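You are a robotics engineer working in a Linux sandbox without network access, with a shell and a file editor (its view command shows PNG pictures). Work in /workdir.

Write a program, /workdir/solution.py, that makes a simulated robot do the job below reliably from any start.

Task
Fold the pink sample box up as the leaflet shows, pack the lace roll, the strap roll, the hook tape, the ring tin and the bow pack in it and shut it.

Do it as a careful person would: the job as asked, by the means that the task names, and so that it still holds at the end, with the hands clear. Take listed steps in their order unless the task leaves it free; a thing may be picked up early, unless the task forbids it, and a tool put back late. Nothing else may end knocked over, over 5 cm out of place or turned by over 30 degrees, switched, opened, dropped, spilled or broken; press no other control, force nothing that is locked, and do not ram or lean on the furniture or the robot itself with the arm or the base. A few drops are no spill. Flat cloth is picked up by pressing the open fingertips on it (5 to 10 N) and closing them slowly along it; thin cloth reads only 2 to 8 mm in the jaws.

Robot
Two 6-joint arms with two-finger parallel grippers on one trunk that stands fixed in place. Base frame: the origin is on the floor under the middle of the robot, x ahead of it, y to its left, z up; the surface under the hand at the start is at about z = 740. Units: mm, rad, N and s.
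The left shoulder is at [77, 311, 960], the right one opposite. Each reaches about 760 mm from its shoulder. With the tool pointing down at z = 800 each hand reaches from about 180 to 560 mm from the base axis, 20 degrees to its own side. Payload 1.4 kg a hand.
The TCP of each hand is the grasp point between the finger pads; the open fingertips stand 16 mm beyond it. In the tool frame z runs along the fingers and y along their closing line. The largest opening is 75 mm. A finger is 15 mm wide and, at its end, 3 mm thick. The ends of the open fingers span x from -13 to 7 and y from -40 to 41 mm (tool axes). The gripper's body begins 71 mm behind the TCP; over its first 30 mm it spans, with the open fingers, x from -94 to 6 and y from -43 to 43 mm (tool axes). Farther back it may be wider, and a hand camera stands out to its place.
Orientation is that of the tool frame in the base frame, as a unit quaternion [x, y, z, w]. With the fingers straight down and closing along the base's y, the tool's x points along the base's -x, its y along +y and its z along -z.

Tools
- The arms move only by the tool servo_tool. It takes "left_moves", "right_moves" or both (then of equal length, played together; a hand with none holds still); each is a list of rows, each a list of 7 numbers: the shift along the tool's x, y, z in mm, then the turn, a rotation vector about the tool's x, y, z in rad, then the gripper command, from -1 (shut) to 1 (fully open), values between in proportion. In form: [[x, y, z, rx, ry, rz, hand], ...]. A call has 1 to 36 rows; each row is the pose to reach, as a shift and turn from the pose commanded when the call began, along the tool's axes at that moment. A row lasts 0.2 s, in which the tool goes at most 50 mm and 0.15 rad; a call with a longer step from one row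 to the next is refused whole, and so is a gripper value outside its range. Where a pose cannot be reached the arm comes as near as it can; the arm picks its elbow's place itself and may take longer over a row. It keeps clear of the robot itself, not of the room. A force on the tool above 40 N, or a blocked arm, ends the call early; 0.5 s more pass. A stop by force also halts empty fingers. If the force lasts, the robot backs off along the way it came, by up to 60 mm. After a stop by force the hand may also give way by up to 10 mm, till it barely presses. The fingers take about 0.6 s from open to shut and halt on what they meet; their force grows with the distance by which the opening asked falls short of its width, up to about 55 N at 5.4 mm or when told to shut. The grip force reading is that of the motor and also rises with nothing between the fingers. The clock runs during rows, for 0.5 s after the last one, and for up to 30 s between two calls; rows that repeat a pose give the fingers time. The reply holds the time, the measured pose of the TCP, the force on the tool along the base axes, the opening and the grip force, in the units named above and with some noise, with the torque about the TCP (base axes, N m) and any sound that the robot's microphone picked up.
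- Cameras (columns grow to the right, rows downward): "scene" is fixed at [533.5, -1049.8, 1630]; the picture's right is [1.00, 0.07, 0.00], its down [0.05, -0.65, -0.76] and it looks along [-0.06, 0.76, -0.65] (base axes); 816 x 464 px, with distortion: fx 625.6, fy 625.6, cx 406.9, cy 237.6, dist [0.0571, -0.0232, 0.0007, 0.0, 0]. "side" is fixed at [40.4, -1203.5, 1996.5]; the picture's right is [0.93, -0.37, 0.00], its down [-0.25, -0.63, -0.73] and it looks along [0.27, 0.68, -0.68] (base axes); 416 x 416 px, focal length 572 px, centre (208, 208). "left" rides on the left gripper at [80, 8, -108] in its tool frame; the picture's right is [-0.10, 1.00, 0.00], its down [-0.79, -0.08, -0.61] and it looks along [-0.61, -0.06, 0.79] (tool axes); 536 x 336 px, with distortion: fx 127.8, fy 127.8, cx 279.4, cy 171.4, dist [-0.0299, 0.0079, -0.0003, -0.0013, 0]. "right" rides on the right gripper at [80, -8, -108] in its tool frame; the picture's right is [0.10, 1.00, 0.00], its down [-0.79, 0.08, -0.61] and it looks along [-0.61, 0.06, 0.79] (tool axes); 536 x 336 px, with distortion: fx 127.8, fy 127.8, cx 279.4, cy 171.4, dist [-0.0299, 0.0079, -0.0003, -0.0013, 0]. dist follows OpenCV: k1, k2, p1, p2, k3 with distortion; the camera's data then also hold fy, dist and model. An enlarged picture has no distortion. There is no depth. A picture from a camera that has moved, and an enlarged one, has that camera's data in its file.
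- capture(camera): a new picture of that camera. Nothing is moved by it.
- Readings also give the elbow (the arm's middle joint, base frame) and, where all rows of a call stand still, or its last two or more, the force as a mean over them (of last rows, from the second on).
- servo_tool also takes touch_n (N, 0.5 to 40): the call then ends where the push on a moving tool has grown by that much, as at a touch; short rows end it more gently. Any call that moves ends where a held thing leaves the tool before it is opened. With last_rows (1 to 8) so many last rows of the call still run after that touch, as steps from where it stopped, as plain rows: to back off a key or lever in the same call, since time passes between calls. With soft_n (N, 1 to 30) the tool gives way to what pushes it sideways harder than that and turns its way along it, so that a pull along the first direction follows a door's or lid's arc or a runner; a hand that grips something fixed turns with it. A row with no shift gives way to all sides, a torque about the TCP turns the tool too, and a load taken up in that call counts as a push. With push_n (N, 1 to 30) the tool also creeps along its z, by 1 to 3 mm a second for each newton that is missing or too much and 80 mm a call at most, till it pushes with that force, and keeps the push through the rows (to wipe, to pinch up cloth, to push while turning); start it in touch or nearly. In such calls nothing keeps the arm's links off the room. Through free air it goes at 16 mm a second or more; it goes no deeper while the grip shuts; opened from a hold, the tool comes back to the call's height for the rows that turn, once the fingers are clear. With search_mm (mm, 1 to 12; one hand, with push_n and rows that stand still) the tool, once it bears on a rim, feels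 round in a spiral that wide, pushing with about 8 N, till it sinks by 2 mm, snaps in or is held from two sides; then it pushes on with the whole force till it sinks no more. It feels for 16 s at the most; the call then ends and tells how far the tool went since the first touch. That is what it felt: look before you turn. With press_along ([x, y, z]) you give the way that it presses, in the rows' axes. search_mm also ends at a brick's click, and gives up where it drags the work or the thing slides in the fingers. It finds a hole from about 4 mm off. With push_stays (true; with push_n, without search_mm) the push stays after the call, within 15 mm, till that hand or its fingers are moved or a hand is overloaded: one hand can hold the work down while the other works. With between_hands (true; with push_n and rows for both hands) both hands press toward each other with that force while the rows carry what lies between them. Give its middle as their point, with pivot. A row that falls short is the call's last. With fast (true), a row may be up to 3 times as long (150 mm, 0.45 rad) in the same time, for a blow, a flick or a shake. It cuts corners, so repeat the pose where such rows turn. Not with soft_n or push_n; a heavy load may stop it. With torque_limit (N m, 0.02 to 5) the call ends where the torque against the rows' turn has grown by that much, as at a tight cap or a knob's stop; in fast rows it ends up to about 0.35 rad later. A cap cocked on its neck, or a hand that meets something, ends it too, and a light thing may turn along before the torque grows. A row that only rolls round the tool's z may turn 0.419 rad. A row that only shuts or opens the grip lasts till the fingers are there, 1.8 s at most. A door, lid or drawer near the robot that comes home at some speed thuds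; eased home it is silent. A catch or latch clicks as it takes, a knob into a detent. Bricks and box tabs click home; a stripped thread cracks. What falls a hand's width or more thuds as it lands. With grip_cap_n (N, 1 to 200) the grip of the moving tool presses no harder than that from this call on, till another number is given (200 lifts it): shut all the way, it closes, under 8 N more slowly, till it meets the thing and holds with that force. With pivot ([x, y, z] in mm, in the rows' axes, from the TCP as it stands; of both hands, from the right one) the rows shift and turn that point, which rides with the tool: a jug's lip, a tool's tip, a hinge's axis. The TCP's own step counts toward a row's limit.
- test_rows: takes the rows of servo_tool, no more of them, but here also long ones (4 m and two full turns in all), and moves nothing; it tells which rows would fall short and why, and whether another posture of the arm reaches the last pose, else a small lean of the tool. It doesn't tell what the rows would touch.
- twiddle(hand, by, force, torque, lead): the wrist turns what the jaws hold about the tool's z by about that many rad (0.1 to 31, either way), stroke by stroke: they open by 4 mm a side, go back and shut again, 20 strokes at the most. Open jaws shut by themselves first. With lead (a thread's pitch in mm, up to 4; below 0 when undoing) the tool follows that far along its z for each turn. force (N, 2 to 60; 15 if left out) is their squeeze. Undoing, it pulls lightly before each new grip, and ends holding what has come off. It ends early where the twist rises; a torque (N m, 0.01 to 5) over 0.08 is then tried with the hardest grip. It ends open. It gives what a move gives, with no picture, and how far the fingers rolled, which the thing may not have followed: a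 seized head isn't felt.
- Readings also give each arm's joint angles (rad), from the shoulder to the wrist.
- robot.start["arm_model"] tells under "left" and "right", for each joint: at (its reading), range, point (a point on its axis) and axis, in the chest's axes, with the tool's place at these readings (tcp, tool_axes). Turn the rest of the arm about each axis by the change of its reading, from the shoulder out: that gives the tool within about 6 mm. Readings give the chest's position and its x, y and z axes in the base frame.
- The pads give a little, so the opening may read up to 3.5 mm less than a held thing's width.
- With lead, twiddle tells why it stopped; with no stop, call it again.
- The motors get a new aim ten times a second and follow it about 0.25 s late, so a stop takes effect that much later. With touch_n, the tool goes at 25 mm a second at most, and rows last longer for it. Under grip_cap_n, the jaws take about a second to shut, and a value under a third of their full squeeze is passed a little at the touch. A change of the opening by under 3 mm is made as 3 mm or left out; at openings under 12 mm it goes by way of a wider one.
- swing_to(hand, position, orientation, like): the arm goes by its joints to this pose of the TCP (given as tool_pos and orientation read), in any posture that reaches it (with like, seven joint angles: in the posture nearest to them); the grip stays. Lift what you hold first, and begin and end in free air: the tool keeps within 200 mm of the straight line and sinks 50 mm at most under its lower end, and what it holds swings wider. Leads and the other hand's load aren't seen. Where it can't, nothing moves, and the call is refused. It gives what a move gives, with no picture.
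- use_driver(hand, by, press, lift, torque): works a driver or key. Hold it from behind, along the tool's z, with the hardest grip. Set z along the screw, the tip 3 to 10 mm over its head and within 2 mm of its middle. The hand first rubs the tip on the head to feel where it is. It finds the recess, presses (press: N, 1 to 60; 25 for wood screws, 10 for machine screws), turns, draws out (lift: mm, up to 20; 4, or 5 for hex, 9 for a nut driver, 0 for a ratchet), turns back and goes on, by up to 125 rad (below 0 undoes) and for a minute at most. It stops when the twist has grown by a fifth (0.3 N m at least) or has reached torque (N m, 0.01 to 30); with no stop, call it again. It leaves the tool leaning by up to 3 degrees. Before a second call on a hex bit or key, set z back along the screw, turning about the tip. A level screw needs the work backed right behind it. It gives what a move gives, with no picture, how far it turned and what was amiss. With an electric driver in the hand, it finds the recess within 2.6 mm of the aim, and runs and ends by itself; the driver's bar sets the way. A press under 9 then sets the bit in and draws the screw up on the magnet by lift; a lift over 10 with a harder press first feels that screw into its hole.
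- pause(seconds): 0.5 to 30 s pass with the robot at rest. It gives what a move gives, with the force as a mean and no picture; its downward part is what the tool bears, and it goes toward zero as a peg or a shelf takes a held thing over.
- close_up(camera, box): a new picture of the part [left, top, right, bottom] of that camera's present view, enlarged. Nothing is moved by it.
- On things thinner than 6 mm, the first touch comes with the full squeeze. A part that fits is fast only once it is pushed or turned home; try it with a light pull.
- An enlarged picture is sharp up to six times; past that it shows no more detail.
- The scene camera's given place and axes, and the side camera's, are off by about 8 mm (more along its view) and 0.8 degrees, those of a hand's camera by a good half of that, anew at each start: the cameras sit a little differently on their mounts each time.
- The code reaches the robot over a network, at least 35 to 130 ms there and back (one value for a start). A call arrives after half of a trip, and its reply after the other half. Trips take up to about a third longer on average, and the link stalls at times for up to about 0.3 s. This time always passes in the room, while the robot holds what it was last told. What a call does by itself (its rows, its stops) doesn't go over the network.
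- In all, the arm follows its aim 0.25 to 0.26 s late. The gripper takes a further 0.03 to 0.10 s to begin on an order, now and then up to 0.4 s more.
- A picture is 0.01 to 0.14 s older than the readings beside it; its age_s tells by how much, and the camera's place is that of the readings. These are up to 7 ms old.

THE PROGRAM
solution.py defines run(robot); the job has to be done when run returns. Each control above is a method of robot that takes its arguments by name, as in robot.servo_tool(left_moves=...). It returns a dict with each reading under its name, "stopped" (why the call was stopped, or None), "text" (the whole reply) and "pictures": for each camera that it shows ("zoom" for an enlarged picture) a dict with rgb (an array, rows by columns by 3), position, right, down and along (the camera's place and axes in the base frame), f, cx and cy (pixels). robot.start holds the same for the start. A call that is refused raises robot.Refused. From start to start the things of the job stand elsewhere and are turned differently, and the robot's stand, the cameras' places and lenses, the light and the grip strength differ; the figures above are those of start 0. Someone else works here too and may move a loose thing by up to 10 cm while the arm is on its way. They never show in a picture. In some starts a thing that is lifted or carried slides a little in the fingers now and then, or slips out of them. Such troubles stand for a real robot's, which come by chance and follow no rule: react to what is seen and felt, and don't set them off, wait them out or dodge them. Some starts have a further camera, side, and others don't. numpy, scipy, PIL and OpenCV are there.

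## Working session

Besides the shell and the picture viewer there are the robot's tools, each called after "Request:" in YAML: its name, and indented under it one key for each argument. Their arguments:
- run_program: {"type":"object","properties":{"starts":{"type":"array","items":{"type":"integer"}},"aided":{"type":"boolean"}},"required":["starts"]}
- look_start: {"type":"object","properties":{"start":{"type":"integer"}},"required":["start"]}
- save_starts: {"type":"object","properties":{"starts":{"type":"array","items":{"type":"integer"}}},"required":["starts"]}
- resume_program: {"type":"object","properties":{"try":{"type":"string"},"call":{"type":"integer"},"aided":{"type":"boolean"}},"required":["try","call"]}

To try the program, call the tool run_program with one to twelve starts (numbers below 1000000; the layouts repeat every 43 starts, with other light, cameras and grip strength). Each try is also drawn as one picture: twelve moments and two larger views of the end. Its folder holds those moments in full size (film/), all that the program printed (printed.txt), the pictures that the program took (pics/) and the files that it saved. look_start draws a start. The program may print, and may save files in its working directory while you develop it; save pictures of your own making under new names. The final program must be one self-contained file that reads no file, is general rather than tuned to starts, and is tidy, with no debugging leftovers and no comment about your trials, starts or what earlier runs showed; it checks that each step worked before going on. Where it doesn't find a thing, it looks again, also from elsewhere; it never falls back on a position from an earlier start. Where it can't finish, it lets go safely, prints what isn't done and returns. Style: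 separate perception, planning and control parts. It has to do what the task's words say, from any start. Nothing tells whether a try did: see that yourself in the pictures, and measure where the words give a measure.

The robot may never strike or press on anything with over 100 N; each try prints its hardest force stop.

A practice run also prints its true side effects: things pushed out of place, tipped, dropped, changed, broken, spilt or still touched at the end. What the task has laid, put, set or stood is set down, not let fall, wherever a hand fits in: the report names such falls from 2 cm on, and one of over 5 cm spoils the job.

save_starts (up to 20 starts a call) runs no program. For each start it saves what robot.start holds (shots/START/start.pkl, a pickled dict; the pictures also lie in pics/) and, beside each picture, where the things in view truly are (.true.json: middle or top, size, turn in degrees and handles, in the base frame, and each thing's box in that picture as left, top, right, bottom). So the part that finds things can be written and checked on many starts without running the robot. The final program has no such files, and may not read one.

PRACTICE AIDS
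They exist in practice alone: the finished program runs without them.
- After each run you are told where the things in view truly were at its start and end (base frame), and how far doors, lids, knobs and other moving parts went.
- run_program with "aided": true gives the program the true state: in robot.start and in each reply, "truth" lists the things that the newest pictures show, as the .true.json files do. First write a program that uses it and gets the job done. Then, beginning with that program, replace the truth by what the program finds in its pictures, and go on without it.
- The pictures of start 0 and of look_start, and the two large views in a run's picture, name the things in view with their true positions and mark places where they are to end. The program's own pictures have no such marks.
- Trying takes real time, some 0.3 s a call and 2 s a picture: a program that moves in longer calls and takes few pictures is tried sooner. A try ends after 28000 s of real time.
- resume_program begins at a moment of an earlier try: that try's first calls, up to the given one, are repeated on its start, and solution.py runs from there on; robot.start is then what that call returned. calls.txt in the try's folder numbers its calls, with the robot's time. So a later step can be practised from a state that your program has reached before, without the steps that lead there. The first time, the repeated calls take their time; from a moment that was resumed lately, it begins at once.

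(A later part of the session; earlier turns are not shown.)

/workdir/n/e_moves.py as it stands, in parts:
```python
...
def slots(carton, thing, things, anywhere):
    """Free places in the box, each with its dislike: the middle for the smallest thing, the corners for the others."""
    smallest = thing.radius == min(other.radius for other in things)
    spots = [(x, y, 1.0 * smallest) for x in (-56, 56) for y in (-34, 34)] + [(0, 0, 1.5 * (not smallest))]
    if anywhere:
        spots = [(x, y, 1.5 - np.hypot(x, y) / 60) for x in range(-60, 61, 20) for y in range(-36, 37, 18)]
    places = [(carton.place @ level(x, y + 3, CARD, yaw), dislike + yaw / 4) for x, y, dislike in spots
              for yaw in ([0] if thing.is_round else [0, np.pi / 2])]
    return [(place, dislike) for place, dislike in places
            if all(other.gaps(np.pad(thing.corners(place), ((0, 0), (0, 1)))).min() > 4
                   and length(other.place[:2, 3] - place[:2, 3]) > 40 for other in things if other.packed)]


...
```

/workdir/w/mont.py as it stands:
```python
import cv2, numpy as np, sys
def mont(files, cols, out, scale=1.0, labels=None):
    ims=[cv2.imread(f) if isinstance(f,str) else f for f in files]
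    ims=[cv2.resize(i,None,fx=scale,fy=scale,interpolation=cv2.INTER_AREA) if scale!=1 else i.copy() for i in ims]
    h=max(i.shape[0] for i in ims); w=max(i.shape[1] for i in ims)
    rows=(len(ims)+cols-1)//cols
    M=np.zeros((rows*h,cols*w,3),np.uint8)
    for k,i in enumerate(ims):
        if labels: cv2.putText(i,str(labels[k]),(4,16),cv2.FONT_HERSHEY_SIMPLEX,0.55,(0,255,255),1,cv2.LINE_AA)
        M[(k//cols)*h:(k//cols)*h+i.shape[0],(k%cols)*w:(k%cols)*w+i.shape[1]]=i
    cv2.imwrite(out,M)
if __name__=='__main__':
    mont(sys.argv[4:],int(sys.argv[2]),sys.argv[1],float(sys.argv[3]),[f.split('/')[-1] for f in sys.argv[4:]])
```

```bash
        self.travel(arm, aim_for(before))
        carton = self.look(arm)
        if displacement(before.place, carton.place) > 22:
            raise Trouble("the box has been moved")
        aim = aim_for(carton)
        self.rig.move({arm: [Aim(shifted(aim.tool, Z * (arm.aim.tool[2, 3] - aim.tool[2, 3]) * 0.9), aim.width), aim]}, step=25, hold=1)
        self.rig.settle(arm, tolerance)
        return carton

    def hold_down(self, hold):
        self.park(self.rig.other(hold.arm))
        carton = self.approach(hold.arm, lambda carton: hold.aim(carton, 8), 2)
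        self.rig.move({hold.arm: [hold.aim(carton), hold.aim(carton, 0, True)]}, step=10, hold=1)
        return carton

    def let_go(self):
        """Take both hands off the card."""
        for arm in self.rig.arms:
            for action in (lambda: self.rig.grip(arm, min(75, arm.width + 22), hold=2), lambda: self.rise(arm)):
                with contextlib.suppress(Trouble):
                    action()

    # -- folding with one hand --

    def stroke(self, grip, dip, peak):
        """Pinch a panel's edge, tilt the hand about the standing finger and let the jaws close, up to this fold at most."""
        rig, arm, carton, press = self.rig, grip.arm, self.carton, grip.press
        rest = grip.rest(carton)
        inset, tilt = grip.inset(rest), grip.TILT if rest > 8 else 27
        least = grip.opening(inset, peak)

        def stand(tilt, width, press=press, ask=None, height=0):
            return grip.stand(carton, tilt, inset, height, width, press, ask)

        rig.move({arm: [stand(-dip, 75, 0, 75, 6 + dip)]}, step=15, hold=1)
        rig.settle(arm)
        rig.move({arm: [stand(-dip, 75, 0), stand(-dip, 75)]}, step=10, hold=1)
        rig.move({arm: [stand(-dip, grip.span(rest, 0), ask=least - 1.5)]}, hold=4, grip_cap_n=(11 + (rest > 24)) * grip.effort)
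        slack = arm.width - grip.span(rest, 0)
        if slack < -12 and rest < 25:
            tilt = 0
        else:
            rig.move({arm: [stand(t, max(least, grip.span(rest, t) + slack)) for t in np.linspace(0, tilt, 8)]}, step=12, turn=0.08)
            if rest > 14:
                rig.move({arm: [stand(tilt, arm.width)]}, step=8, hold=5)
        reached = tilt > 0 and arm.width < least + 2
        rig.move({arm: [stand(tilt, 75, ask=75)] * 3}, step=8)
        rig.move({arm: [stand(tilt, 75, 0), stand(tilt - 4, 75, 0, height=8), stand(0, 75, 0, height=30)]}, step=22, turn=0.1, hold=1)
        self.eyes.expect([{panel: (rest + more) / len(grip.panels) for panel in grip.panels} for more in (20, 0, 35, 50)], 8)
        self.look(arm, 6)
        return reached

    def raise_panel(self, grip, enough, peak):
        """Bend a panel up from the table, stroke by stroke, until it stays at this angle."""
        arm, misses = grip.arm, 0
        self.park(self.rig.other(arm))
        start = self.approach(arm, lambda carton: grip.stand(carton, 0, grip.inset(grip.rest(carton)), 30, 75, ask=75), 3)
        while grip.rest(self.carton) < enough and misses < 3 and displacement(start.place, self.carton.place) < 35:
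            before = grip.rest(self.carton)
            if self.stroke(grip, 3 + 2 * misses * (before < 8), peak):
                peak += np.clip((enough + 3 - grip.rest(self.carton)) / 0.66, 0, 12)
            misses += grip.rest(self.carton) < before + 4
        self.rise(arm)

    def overfold(self, grip, wanted):
        """Press a standing panel so far over that it springs back to this angle."""
        rig, arm, tilt, peak = self.rig, grip.arm, grip.TILT, peak_for(wanted) + 4
        self.park(rig.other(arm))
        self.approach(arm, lambda carton: grip.stand(carton, 10, grip.inset(grip.rest(carton)), 45, 75, ask=75), 3)
        for _ in range(3):
            carton = self.carton
            inset = grip.inset(grip.rest(carton))

            def stand(tilt, width, press=grip.press, short=0, height=0):
                return grip.stand(carton, tilt, inset, height, width, press, width - short)

            flush, tilts = grip.opening(inset, 90 + tilt), np.linspace(10, tilt, 7)
            rig.move({arm: [stand(10, 75, 0, height=6)]}, step=15, hold=1)
            rig.settle(arm)
            rig.move({arm: [stand(10, 75, 0), stand(10, 75)]}, step=10, hold=1)
            rig.move({arm: list(map(stand, tilts, np.linspace(70, flush, 7)))}, step=8, turn=0.06, grip_cap_n=30)
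            widths = np.linspace(flush, grip.opening(inset, peak), 4)[1:]
            rig.move({arm: [stand(tilt, width, short=2) for width in np.repeat(widths, 2)]}, step=8, hold=16)
            rig.move({arm: list(map(stand, tilts[::-1], np.linspace(32, 75, 7)))}, step=8, turn=0.08)
            rig.move({arm: [stand(10, 75, 0), stand(10, 75, 0, height=35)]}, step=20, hold=1)
            self.eyes.expect([{grip.name: wanted - less} for less in (0, 14)], 8)
            rest = grip.rest(self.look(arm, 6))
            if rest > wanted - 2:
                break
            peak += min(8, (wanted - rest) / 0.66)
        self.rise(arm)

    def clasp(self, arm, aim, squeeze):
        """Go down over a standing panel and take it between the fingers."""
        self.rig.move({arm: [aim]}, step=15, hold=1)
        self.rig.grip(arm, 0, hold=3, grip_cap_n=squeeze)
        if not 1 < arm.width < 16:
            raise Trouble("the fingers have missed the card")

    def bend_back(self, clasp):
        """Take some of the set out of a fold."""
        rig, arm, name = self.rig, clasp.arm, clasp.grip.name
        self.park(rig.other(arm))
        carton = self.approach(arm, lambda carton: clasp.aim(carton, 45, 30))
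        rest, far = carton.folds[name], clasp.ends[-1].folds[name]
        self.clasp(arm, clasp.aim(carton), 20)
        self.eyes.expect([{name: rest - less} for less in (10, 0, 22)], 8)
        rig.move({arm: [clasp.aim(carton.folded({name: angle})) for angle in np.linspace(rest, far, 6)]}, step=10, hold=3)
        rig.move({arm: [clasp.aim(carton.folded({name: far + 25}))]}, step=10)
        rig.grip(arm, 25, hold=2)
        rig.shift(arm, -40 * arm.aim.tool[:3, 2], step=20)
        self.rise(arm)
        self.look(arm, 6)

    # -- moving the box --

    def draw(self, clasp):
        """Draw the box along by a standing wall."""
        rig, arm = self.rig, clasp.arm
        self.park(rig.other(arm))
        carton = self.approach(arm, lambda carton: clasp.aim(carton, 45, 32))
        self.clasp(arm, clasp.aim(carton), 20)
        sweep = self.planner.sweep(carton, clasp.ends[-1].place)
        rig.move({arm: [clasp.aim(state) for state in sweep]}, step=12, turn=0.06, hold=2)
        self.eyes.believe(sweep[-1])
        rig.grip(arm, 28, hold=2)
        self.rise(arm)
        self.look(arm, 9)

    def drag(self, hold):
        """Drag the flat blank along under the fingertips."""
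        arm, carton = hold.arm, self.hold_down(hold)
        aim = hold.aim(carton.placed(hold.places[-1]), 0, True)
        aim.force = aim.force + 0.35 * hold.press * unit(hold.places[-1][:3, 3] - carton.place[:3, 3] + 1e-6)
        self.rig.move({arm: [aim]}, step=10, hold=2)
        self.rig.move({arm: [Aim(arm.true(), force=-Z * hold.press)]}, step=15, hold=1)
        self.eyes.believe(carton.placed(shifted(carton.place, (arm.true() - hold.aim(carton).tool)[:3, 3] * [1, 1, 0])))
        self.rise(arm)
        self.look(arm, 12)

    # -- folding with two hands --

    def fold_ear(self, roll, hold):
        rig, arm, side = self.rig, roll.arm, PANELS[roll.name].parent
        self.hold_down(hold)
        carton = self.approach(arm, lambda carton: roll.aim(carton, roll.first, 45, 40))
        self.clasp(arm, roll.aim(carton, roll.first), 20)
        self.eyes.expect([{roll.name: angle, side: carton.folds[side]} for angle in (85, 65, 45)], [8, 3])
        rig.move({arm: [roll.aim(carton, angle) for angle in np.linspace(roll.first, roll.last, 8)]}, step=10, hold=15)
        rig.move({arm: [roll.aim(carton, angle) for angle in (135, 115, 100, 90)]}, step=12)
        rig.grip(arm, 20, hold=2)
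        self.rise(arm)
        self.rise(hold.arm)
        self.look(arm, 6)

    def lock_front(self, roll, hold):
        """Stand the front wall up, roll its strip over the ears and seat its tabs in the base."""
        rig, arm, clicks = self.rig, roll.arm, self.rig.clicks
        self.hold_down(hold)
        carton = self.approach(arm, lambda carton: shifted_aim(roll.aim(carton, roll.LIFT[0]), 8 * Z), 0.8)
        ears = {name: 90 for name in roll.PANELS[3:]}
        self.eyes.expect([{**dict(zip(roll.PANELS, angles)), **ears} for angles in ((90, 90, 90), (50, 50, 50), (50, 25, 25))], 6)
        rig.move({arm: [roll.aim(carton, step) for step in roll.LIFT + roll.ROLL[:1]]}, step=8, hold=2)
        self.rise(hold.arm)
        self.park(hold.arm)
        for step in roll.ROLL[1:]:
            rig.move({arm: [roll.aim(carton, step)]}, step=8)
        for squeeze in (25, 40, 200):
            if arm.width > 14:
                rig.move({arm: [roll.aim(carton, (12, 10, 0, 15, 0, 1), 0)]}, step=8, hold=4, grip_cap_n=squeeze)
        if not 5 < arm.width < 14:
            raise Trouble("the inner wall has not gone home")
        for squeeze in (10, 12, 14, 16):
            rig.move({arm: [roll.aim(carton, (8, 12, 0, 10, 0, 0), 28)] * 2 + [roll.aim(carton, (17, 32, 0, 28, 0, 0))]}, step=15, hold=1)
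            rig.grip(arm, 0, hold=4, grip_cap_n=squeeze)
            rig.move({arm: [roll.aim(carton, (8, 12, 0, 10, 0, 22), 0)]}, step=8, hold=3)
            if rig.clicks >= clicks + 2:
                break
        rig.move({arm: [roll.aim(carton, (8, 8, 0, 10, 0, 0), 0), roll.aim(carton, (17, 8, 0, 28, 0, 0))]}, step=15, hold=1)
        rig.move({arm: [roll.aim(carton, (17, 75, 0, 28, 0, 0))]}, step=20, hold=1)
        carton = self.look(arm, 6)
        rig.move({arm: [roll.aim(carton, (3, 58, 0, 0, 0, 0))]}, step=15, hold=3, grip_cap_n=10)
        rig.settle(arm)
        rig.move({arm: [roll.aim(carton, (3, 48, 0, 0, 0, press)) for press in (0, 22)]}, step=8, hold=3)
        self.rise(arm)
        self.look(arm)

    def crease_lid(self, lift, hold):
        """Lift the lid by a wing, so far that it stays off the table."""
        rig, arm = self.rig, lift.arm
        self.hold_down(hold)
        carton = self.approach(arm, lambda carton: shifted_aim(lift.aim(carton, 0, 30), 45 * Z))
        self.clasp(arm, lift.aim(carton, 0), 10)
        self.eyes.expect([{"back wall": angle, "lid": angle / 6} for angle in (15, 6, 24)], [5, 3])
        rig.move({arm: [lift.aim(carton, angle) for angle in np.linspace(0, lift.TOP, 7)]}, step=18, hold=8)
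        rig.move({arm: [lift.aim(carton, angle) for angle in np.linspace(lift.TOP, 18, 5)]}, step=22)
        rig.grip(arm, 25, hold=2)
        rig.shift(arm, -35 * arm.aim.tool[:3, 2], step=20)
        self.rise(hold.arm)
        self.look(arm, 6)

    def lift_lid(self, push):
        """Push the lid up from where it rests, through the move's steps."""
        arm, steps = push.arm, push.from_rest(self.carton)
        carton = self.approach(arm, lambda carton: shifted_aim(push.aim(carton, steps[0]), 25 * carton.place[:3, 1]), 3)
        self.rig.move({arm: [push.aim(carton, step) for step in steps]}, step=14, hold=2)
        return carton

    def stand_lid(self, push, hold):
        """Push the back wall upright and let it sink back to where it rests."""
        rig, arm = self.rig, push.arm
        self.hold_down(hold)
        carton = self.lift_lid(push)
        self.eyes.expect([{"back wall": angle, "lid": angle / 6} for angle in (45, 33, 20, 57)], [6, 5])
        rig.wait(5)
        rig.move({arm: [push.aim(carton, step) for step in push.RAISE[:2:-1]]}, step=20)
        rig.shift(arm, 40 * carton.place[:3, 1], step=20)
        self.rise(hold.arm)
        self.look(hold.arm, 6)

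    def shut_lid(self, push, tuck):
        """One hand brings the lid over and down; the other holds the box, then tucks the flap in."""
        rig, arm, other = self.rig, push.arm, tuck.arm
        self.hold_down(tuck)
        carton = self.lift_lid(push)
        flap, inward = carton.folds["lid flap"], carton.place[:3, 1]
        self.eyes.expect([{"back wall": wall, "lid": lid, "lid flap": angle}
                          for wall, lid, angle in ((90, 90, 88), (90, 80, 88), (52, 52, flap), (52, 30, flap))], [4, 5, 6])
        rig.move({arm: [push.stance(carton, 58, 4, 2), push.stance(carton, 60, 11, 2)]}, step=6, hold=2)
        rig.move({other: [tuck.aim(carton), shifted_aim(tuck.aim(carton), 4 * Z - 30 * inward), tuck.push(carton, 69, flap, 0, 15)]},
                 step=15, hold=1)
        rig.settle(other)
        rig.move({arm: [push.stance(carton, 69, 11, 1.5)]}, step=6, turn=0.05, hold=2)
        for lid, angle, press in ((69, flap, 11), (69, 75, 12), (69, 90, 13), (69, 100, 14), (73, 100, 14), (78, 100, 14)):
            force = 0.08 * (angle - flap)
            rig.move({other: [tuck.push(carton, lid, angle, force)], arm: [push.stance(carton, lid, press, 1.5 + 0.2 * force)]},
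                     step=6, hold=2)
        rig.move({other: [tuck.push(carton, 78, 90), shifted_aim(tuck.push(carton, 76, 90), -25 * inward)],
                  arm: [push.stance(carton, 81, 22)] * 2}, step=12)
        for lid, press in ((96, 22), (91, 8), (91, 3), (91, 0)):
            rig.move({arm: [push.stance(carton, lid, press)]}, step=8, hold=4)
        self.rise(arm, 130)
        self.rise(other, 130)
        rig.wait(3)
        self.look(other, 6)

    # -- picking and placing --

    def refind(self, arm, thing, reach):
        """From over a thing: where it lies now."""
        score, place = self.eyes.spot(self.eyes.shoot(arm, thing.corners()), thing, reach)
        if score < 0.5:
            raise Trouble("the %s is not where it should be" % thing.name)
        thing.place = place

    def transfer(self, pick, put):
        """Pick a thing up and set it down elsewhere; a place in the box goes along with the box."""
        rig, arm, thing = self.rig, pick.arm, pick.thing
        self.park(rig.other(arm))
        self.travel(arm, pick.aim(ask=pick.width))
        rig.move({arm: [pick.aim(60)]}, hold=1)
        self.refind(arm, thing, 12)
        rig.move({arm: [pick.aim(32, place=thing.place)]}, step=20, hold=1)
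        rig.settle(arm, 1.2)
        rig.move({arm: [pick.aim(place=thing.place)]}, step=12, hold=1)
        rig.grip(arm, 0, hold=4, grip_cap_n=14)
        if abs(arm.width - pick.span + 1) > 5:
            raise Trouble("the fingers have missed the " + thing.name)
        held, origin, target = inverse(arm.aim.tool) @ thing.place, pick.aim(place=thing.place), put.place
        try:
            self.travel(arm, put.aim(), thing)
            thing.place, before = arm.aim.tool @ held, self.carton.place
            if lies_inside(self.carton, thing):
                target = self.look(arm).place @ inverse(before) @ target
                if displacement(before, self.carton.place) > 22:
                    raise Trouble("the box has been moved")
        except Trouble:
            if arm.width > pick.span - 8:
                thing.place = arm.aim.tool @ held
                self.travel(arm, origin, thing)
                self.set_down(pick, origin.tool @ inverse(held) if False else None)
            raise
        self.set_down(put, target)

    def set_down(self, grasp, place):
        rig, arm, thing = self.rig, grasp.arm, grasp.thing
        height = arm.aim.tool[2, 3] - grasp.aim(place=place).tool[2, 3]
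        rig.move({arm: [grasp.aim(height, place=place), grasp.aim(min(height, 34), place=place)]}, step=18, hold=1)
        rig.settle(arm, 1.5)
        rig.move({arm: [grasp.aim(-1, place=place)]}, step=10, hold=2)
        if arm.width < grasp.span - 8:
            raise Trouble("the %s has slipped" % thing.name)
        rig.grip(arm, grasp.span + 9, hold=3)
        rig.move({arm: [grasp.aim(30, place=place), grasp.aim(70, place=place)]}, step=16, hold=1)
        rig.grip(arm, 75, hold=2)
        thing.place = place
        self.refind(arm, thing, 15)
E
python3 - <<'P'
s=open('/workdir/n/f_skills.py').read()
s=s.replace('''held, origin, target = inverse(arm.aim.tool) @ thing.place, pick.aim(place=thing.place), put.place''','''held, origin, target = inverse(arm.aim.tool) @ thing.place, thing.place, put.place''')
s=s.replace('''                self.travel(arm, origin, thing)
                self.set_down(pick, origin.tool @ inverse(held) if False else None)''','''                self.travel(arm, pick.aim(place=origin), thing)
                self.set_down(pick, origin)''')
open('/workdir/n/f_skills.py','w').write(s)
s=open('/workdir/n/a_geom.py').read().replace('import copy\n','import contextlib\nimport copy\n'); open('/workdir/n/a_geom.py','w').write(s)
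P
cat > n/g_job.py <<'E'


# ---------------------------------------------------------------------------
# The job
# ---------------------------------------------------------------------------

SIDES = "left", "right"


class Step:
    """A part of the folding: what it needs of the hands, what they do, and the folds that it should leave."""

    def __init__(self, what, need, act, result, lack, slack=0, bearable=2.3, on_table=False):
        self.what, self.need, self.act, self.result = what, need, act, result
        self.lack, self.slack = lack, slack         # by how many degrees it is not done; how many will do at a pinch
        self.bearable, self.on_table = bearable, on_table


def short_of(angle, *names):
    return lambda carton: angle - sum(carton.folds[name] for name in names)


class Job:
    def __init__(self, robot):
        self.rig = Rig(robot)
        self.arms, self.eyes = self.rig.arms, Eyes(self.rig)
        self.room = self.eyes.room
        self.planner = Planner(self.room, self.arms)
        self.skills = Skills(self.rig, self.eyes, self.planner)
        self.doing = "finding the blank and the things"

    @property
    def carton(self):
        return self.eyes.carton

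    # -- looking around --

    def overviews(self):
        """Ever longer lists of wide views, from both hands and from more and more lookouts."""
        views = []
        for tools in zip(*map(lookouts, self.arms)):
            for arm, tool in zip(self.arms, tools):
                self.skills.park(self.rig.other(arm))
                self.skills.go(arm, tool)
                views.append(self.eyes.shoot(arm))
            yield views

    def survey(self):
        """Find the blank and the room, calibrate both arms on the blank, and find the things."""
        eyes, skills = self.eyes, self.skills
        for views in self.overviews():
            for view in views[-2:]:
                eyes.sight_blank(view.balance())
            if self.carton and eyes.find_room(views):
                break
        else:
            raise Trouble("the blank, the table or the leaflet is not in sight")
        for arm in self.arms:
            skills.park(self.rig.other(arm))
            seen = 0
            for tool in self.planner.sighting_poses(eyes.cameras[arm], self.carton, 11):
                skills.go(arm, tool)
                seen += eyes.sight_blank(eyes.shoot(arm, edge_points(self.carton)))
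            if seen < 6:
                raise Trouble("the %s hand's camera does not make out the blank" % arm.side)
        eyes.find_room(views)
        if eyes.find_things(views, self.room.things):
            self.take_stock()

    def take_stock(self):
        """Find the box and the things anew."""
        eyes, box_found = self.eyes, False
        for views in self.overviews():
            box_found = any([eyes.track(view, 9) for view in views[-2:]]) or box_found
            missing = eyes.find_things(views, [thing for thing in self.room.things if not thing.packed])
            if box_found and not missing:
                return
        raise Trouble("the %s is not in sight" % (missing[0].name if box_found else "box"))

    def recover(self):
        self.skills.let_go()
        self.take_stock()

    # -- making room --

    def put_aside(self, thing, sweep):
        for _ in range(3):
            cost, pick, put = self.planner.grasps(self.carton, thing, free_spots(self.planner, thing, sweep))
            if cost >= UNFIT:
                break
            try:
                return self.skills.transfer(pick, put)
            except Trouble:
                self.recover()
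        raise Trouble("the %s cannot be put aside" % thing.name)

    def standing_walls(self):
        return [name for name in ("left side", "right side", "front wall") if self.carton.folds[name] > 60]

    def move_box(self, place):
        """Draw the box to a place, in as many goes as the arms' reach asks for."""
        for _ in range(4):
            if displacement(self.carton.place, place) < 14:
                return
            plans = []
            for share in (1, 0.6, 0.3):
                sweep = self.planner.sweep(self.carton, between(self.carton.place, place, share))[::3]
                need = Clasp.need(self.arms, self.standing_walls(), sweep) if self.standing_walls() else \
                    Need(self.carton, Hold.options(self.arms, [(0, y) for y in (0, 50, 100)], 12, places=[sweep[-1].place]))
                cost, move, _ = self.planner.meet(need)
                plans.append((cost + 3 * (1 - share), move))
            cost, move = min(plans, key=lambda plan: plan[0])
            if cost >= UNFIT:
                raise Trouble("the box cannot be moved")
            (self.skills.draw if self.standing_walls() else self.skills.drag)(move)

    def arrange(self, steps, fussy):
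        """The move and the helper for the first of these steps, after moving the box and the things if need be."""
        step, planner = steps[0], self.planner
        needs = [step.need(self.carton)]
        cost, move, helper = planner.meet(needs[0])
        if cost > step.bearable - fussy or step.on_table and planner.overhang(self.carton.place) > 0:
            carton = self.carton
            for done, later in zip(steps, steps[1:]):
                carton = carton.folded(done.result)
                needs += [later.need(carton)] * (later.lack(carton) > 0)
            place, things = planner.best_place(self.carton, needs, step.on_table, bool(self.standing_walls()))
            if place is not None:
                for thing in things:
                    self.put_aside(thing, planner.sweep(self.carton, place))
                self.move_box(place)
                cost, move, helper = planner.meet(step.need(self.carton))
        if cost >= UNFIT:
            raise Trouble("the hands cannot get at it")
        return [move] if helper is None else [move, helper]

    # -- folding --

    def perform(self, steps):
        """Do steps in their order, each until it is seen to be done."""
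        for index, step in enumerate(steps):
            self.doing = step.what
            for attempt in range(6):
                if step.lack(self.carton) <= step.slack * min(1, attempt / 3):
                    break
                try:
                    step.act(*self.arrange(steps[index:], 0.5 * min(attempt, 2)))
                except Trouble as trouble:
                    print("%s: %s; trying again" % (step.what, trouble))
                    self.recover()
            if step.lack(self.carton) > step.slack:
                raise Trouble("it does not stay as it should")

    def easiest_first(self, chains):
        """Chains of steps whose order is free, joined into one."""
        return sum(sorted(chains, key=lambda chain: self.planner.meet(chain[0].need(self.carton))[0]), [])

    def raising(self, name, enough, peak, result):
        panels = Straddle(None, name, 1, 0, 0).panels
        return Step("bending up the " + name, lambda carton: Straddle.need(self.arms, carton, name),
                    lambda grip: self.skills.raise_panel(grip, enough, peak),
                    {panel: result / len(panels) for panel in panels}, short_of(enough, *panels), 3)

    def standing(self, name, wanted):
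        return [self.raising(name, 55, 128, 70),
                Step("creasing the " + name, lambda carton: Overfold.need(self.arms, carton, name),
                     lambda grip: self.skills.overfold(grip, wanted), {name: wanted}, short_of(wanted - 3, name), 4)]

    def side_steps(self):
        return self.easiest_first([self.standing(side + " side", 88) for side in SIDES])

    def front_steps(self):
        ears = [[Step("folding in the " + name, functools.partial(Roll.need, self.arms, name=name), self.skills.fold_ear,
                      {name: 88}, short_of(enough, name), 6)]
                for end, enough in (("front", 76), ("back", 84)) for name in ("left %s ear" % end, "right %s ear" % end)]
        front = "front wall", "wall top", "inner wall"
        return self.easiest_first(ears) + [
            self.raising("wall top", 20, 100, 25),
            Step("locking the front wall", functools.partial(RollOver.need, self.arms), self.skills.lock_front,
                 dict.fromkeys(front, 90), short_of(255, *front), bearable=2.8)]

    def wing_steps(self):
        flap = "lid flap"
        return self.easiest_first([self.standing(side + " lid wing", 89) for side in SIDES]) + [
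            self.raising(flap, 56, peak_for(58), 60),
            Step("easing the lid flap", lambda carton: Clasp.need(self.arms, [flap], [carton, carton.folded({flap: 26})]),
                 self.skills.bend_back, {}, lambda carton: carton.folds[flap] - 67, 8, bearable=4)]

    def lid_steps(self):
        lid = "back wall", "lid"
        return [Step("lifting the lid", functools.partial(WingLift.need, self.arms), self.skills.crease_lid,
                     {"back wall": 15, "lid": 3}, short_of(12, *lid), 3, on_table=True),
                Step("standing the back wall up", functools.partial(LidPush.need, self.arms, shutting=False), self.skills.stand_lid,
                     {"back wall": 45, "lid": 7}, short_of(36, "back wall"), 8, on_table=True),
                Step("packing", None, None, {}, lambda carton: 0),
                Step("shutting the lid", functools.partial(LidPush.need, self.arms, shutting=True), self.skills.shut_lid,
                     {"back wall": 90, "lid": 90}, short_of(175, *lid), 3, on_table=True)]

    # -- packing --

    def pack(self, thing):
        self.doing = "packing the " + thing.name
        for attempt in range(7):
            if thing.packed:
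                return
            try:
                for anywhere in (False, True):
                    cost, pick, put = self.planner.grasps(self.carton, thing, slots(self.carton, thing, self.room.things, anywhere))
                    if cost < 4:
                        break
                if cost >= (4 if attempt < 2 else UNFIT):
                    self.put_aside(thing, [self.carton] * 2)
                else:
                    self.skills.transfer(pick, put)
                    thing.packed = lies_inside(self.carton, thing)
            except Trouble as trouble:
                print("%s: %s; trying again" % (self.doing, trouble))
                self.recover()
        if not thing.packed:
            raise Trouble("it does not get into the box")

    def run(self):
        self.survey()
        self.fold_and_pack()

    def fold_and_pack(self):
        for steps in (self.side_steps, self.front_steps, self.wing_steps):
            self.perform(steps())
        lift, stand, _, shut = self.lid_steps()
        self.perform([lift, stand])
        for thing in self.room.things:
            self.pack(thing)
        self.perform([shut])
        for arm in self.arms:
            self.skills.park(arm)


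def run(robot):
    job = Job(robot)
    try:
        job.run()
        print("The box is folded, packed and shut.")
    except (Trouble, robot.Refused) as trouble:
        job.skills.let_go()
        print("Not done: %s and what comes after it (%s)." % (job.doing, trouble))
E
cat runs/054_start0/calls.txt | tail -5; ls runs/054_start0; python3 - <<'P'
import json,glob
f=sorted(glob.glob('/workdir/shots/0/pics/*.true.json'))[0]; d=json.load(open(f)); print(d.keys())
for t in d['things'][:30]: print({k:v for k,v in t.items()})
P
```

```text
893 1318.6 s servo_tool
894 1329.2 s pause
895 1329.2 s close_up
896 1349.8 s pause
897 1349.8 s close_up
calls.txt
film
film.png
pics
printed.txt
solution.py
dict_keys(['time_s', 'things'])
{'name': 'pink sample box', 'centre': [466.0, 69.0, 741.0], 'size': [203.0, 163.0, 3.0], 'yaw': -167.0, 'tilt': 0, 'foot_top_z': [740.0, 743.0], 'box': [90, 140, 187, 203]}
{'name': 'lace roll', 'centre': [466.0, 343.0, 752.0], 'size': [54.0, 54.0, 24.0], 'yaw': 137.0, 'tilt': 0, 'foot_top_z': [740.0, 764.0], 'box': [215, 163, 235, 182]}
{'name': 'pink sample box inside', 'top': [467.0, 67.0, 743.0], 'size': [176.0, 126.0], 'yaw': -167.0}
{'name': 'strap roll', 'centre': [613.0, 293.0, 749.0], 'size': [52.0, 52.0, 18.0], 'yaw': 169.0, 'tilt': 0, 'foot_top_z': [740.0, 758.0]}
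{'name': 'hook tape', 'centre': [696.0, -281.0, 754.0], 'size': [48.0, 48.0, 28.0], 'yaw': 41.0, 'tilt': 0, 'foot_top_z': [740.0, 768.0], 'box': [94, 220, 115, 232]}
{'name': 'ring tin', 'centre': [546.0, -323.0, 750.0], 'size': [47.0, 47.0, 20.0], 'yaw': -33.0, 'tilt': 0, 'foot_top_z': [740.0, 760.0], 'box': [40, 198, 69, 210]}
{'name': 'bow pack', 'centre': [530.0, -407.0, 751.0], 'size': [60.0, 40.0, 22.0], 'yaw': -65.0, 'tilt': 0, 'foot_top_z': [740.0, 762.0], 'box': [2, 195, 43, 212]}
{'name': 'pink sample box right lid wing', 'centre': [400.0, -158.0, 741.0], 'handles': [[391.0, -170.0, 741.0]], 'moves': 'turns', 'axis': [-0.22, 0.98, 0.0], 'pivot': [416.0, -151.0, 741.0], 'now': 0.0, 'shut_open': [90.0, 0.0], 'box': [30, 156, 80, 176]}
{'name': 'pink sample box right back ear', 'centre': [368.0, -60.0, 741.0], 'handles': [[376.0, -77.0, 741.0]], 'moves': 'turns', 'axis': [-0.98, -0.22, 0.0], 'pivot': [362.0, -35.0, 741.0], 'now': 0.0, 'shut_open': [90.0, 0.0], 'box': [62, 144, 90, 161]}
{'name': 'pink sample box lid', 'centre': [511.0, -130.0, 741.0], 'moves': 'turns', 'axis': [-0.98, -0.22, 0.0], 'pivot': [494.0, -55.0, 741.0], 'now': 0.0, 'shut_open': [90.0, 0.0], 'box': [45, 163, 142, 213]}
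{'name': 'pink sample box lid flap', 'centre': [532.0, -222.0, 741.0], 'handles': [[534.0, -232.0, 741.0]], 'moves': 'turns', 'axis': [-0.98, -0.22, 0.0], 'pivot': [528.0, -204.0, 741.0], 'now': 0.0, 'shut_open': [90.0, 0.0], 'box': [45, 177, 113, 213]}
{'name': 'pink sample box back wall', 'centre': [489.0, -33.0, 741.0], 'moves': 'turns', 'axis': [-0.98, -0.22, 0.0], 'pivot': [484.0, -11.0, 741.0], 'now': -0.0, 'shut_open': [90.0, 0.0], 'box': [80, 158, 152, 205]}
{'name': 'pink sample box right side', 'centre': [345.0, 41.0, 741.0], 'moves': 'turns', 'axis': [-0.22, 0.98, 0.0], 'pivot': [367.0, 46.0, 741.0], 'now': 0.0, 'shut_open': [90.0, 0.0], 'box': [70, 124, 132, 157]}
{'name': 'pink sample box inner wall', 'centre': [432.0, 220.0, 741.0], 'handles': [[429.0, 234.0, 741.0]], 'moves': 'turns', 'axis': [0.98, 0.22, 0.0], 'pivot': [437.0, 199.0, 741.0], 'now': 0.0, 'shut_open': [90.0, 0.0], 'box': [149, 131, 209, 189]}
{'name': 'pink sample box left lid wing', 'centre': [623.0, -107.0, 741.0], 'handles': [[637.0, -115.0, 741.0]], 'moves': 'turns', 'axis': [0.22, -0.98, 0.0], 'pivot': [606.0, -108.0, 741.0], 'now': 0.0, 'shut_open': [90.0, 0.0], 'box': [116, 205, 144, 217]}
{'name': 'pink sample box wall top', 'centre': [438.0, 196.0, 741.0], 'moves': 'turns', 'axis': [0.98, 0.22, 0.0], 'pivot': [438.0, 192.0, 741.0], 'now': -0.0, 'shut_open': [90.0, 0.0], 'box': [147, 135, 199, 190]}
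```

```bash
cd /workdir; df -h . | tail -1; du -sh runs; ls runs/054_start0/pics | head -8; cat runs/054_start0/pics/$(ls runs/054_start0/pics | grep json | tail -1) | head -c 700; echo; head -5 runs/054_start0/calls.txt; cat w/draw.py w/v.py
sed -i 's/for x in (-56, 56) for y in (-34, 34)\]/for x in (-55, 55) for y in (-33, 33)]/; s/level(x, y + 3, CARD, yaw)/level(x, y + 2, CARD, yaw)/' n/e_moves.py
```

```text
/dev/vda        252G  2.2G   80G   3% /
637M	runs
831_zoom.json
831_zoom.png
832_zoom.json
832_zoom.png
833_zoom.json
833_zoom.png
834_zoom.json
834_zoom.png
{"position": [40.4, -1203.5, 1996.5], "right": [0.9283, -0.3719, 0.0], "down": [-0.2542, -0.6344, -0.7301], "along": [0.2715, 0.6777, -0.6834], "f": 2830.2, "cx": 396.2, "cy": 158.5, "age_s": 0.042}
1 1.6 s servo_tool
2 3.9 s servo_tool
3 4.7 s servo_tool
4 7.4 s servo_tool
5 8.8 s servo_tool
def overlay(view,cartons,scale=1):
    im=np.clip(view.rgb*1.3,0,255).astype(np.uint8).copy(); im[view.free==0]//=2
    for c,col in zip(cartons,[(0,255,0),(0,160,255),(255,255,0)]):
        if c is None: continue
        p=EDGES[:,0].astype(int); P=carry(c.frames[p],np.c_[EDGES[:,1:3],np.full(len(EDGES),CARD/2)]); u,d=view.project(P)
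        hit=cast_rays(c,view.camera[:3,3],P-view.camera[:3,3])[0]
        for (a,b),z,h,k in zip(u,d,hit,p):
            if z>30 and abs(a)<2000 and abs(b)<2000 and h in(k,-1): cv2.circle(im,(int(round(a)),int(round(b))),1 if col[2]==0 and col[0]==0 else 0,col,-1)
    return cv2.resize(im,(int(536*scale),int(336*scale)),interpolation=cv2.INTER_AREA)
def sheet(ims,cols,labels=None):
    ims=[i.copy() for i in ims]
    for i,l in zip(ims,labels or []): cv2.putText(i,str(l),(4,14),0,0.45,(255,255,0),1)
    while len(ims)%cols: ims.append(ims[0]*0)
    cv2.imwrite('/workdir/w/m.png',np.vstack([np.hstack(ims[i:i+cols]) for i in range(0,len(ims),cols)])[...,::-1])
import sys,glob,os; sys.path.insert(0,'/workdir/w')
from mont import *
# v.py run cols scale indices(python slice list)
r=sys.argv[1]; runs=sorted(glob.glob('/workdir/runs/*'))
d=runs[int(r)] if r.startswith('-') else glob.glob('/workdir/runs/%03d_*'%int(r))[0]
pat=os.environ.get('P','pics/*.png')
fs=[f for f in sorted(glob.glob(d+'/'+pat)) if not os.path.basename(f).startswith('000_') or 'P' in os.environ]
sel=[]
for a in sys.argv[4:] or [':']:
    sel+=eval('fs[%s]'%a) if ':' in a else [fs[int(a)]]
g=float(os.environ.get('G',1.3)); sc=float(sys.argv[3])
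ims=[np.clip(cv2.imread(f)*g,0,255).astype(np.uint8) for f in sel]
mont(ims,int(sys.argv[2]),'/workdir/w/m.png',sc,[os.path.basename(f)[:-4] for f in sel]); print(d,len(fs))
```

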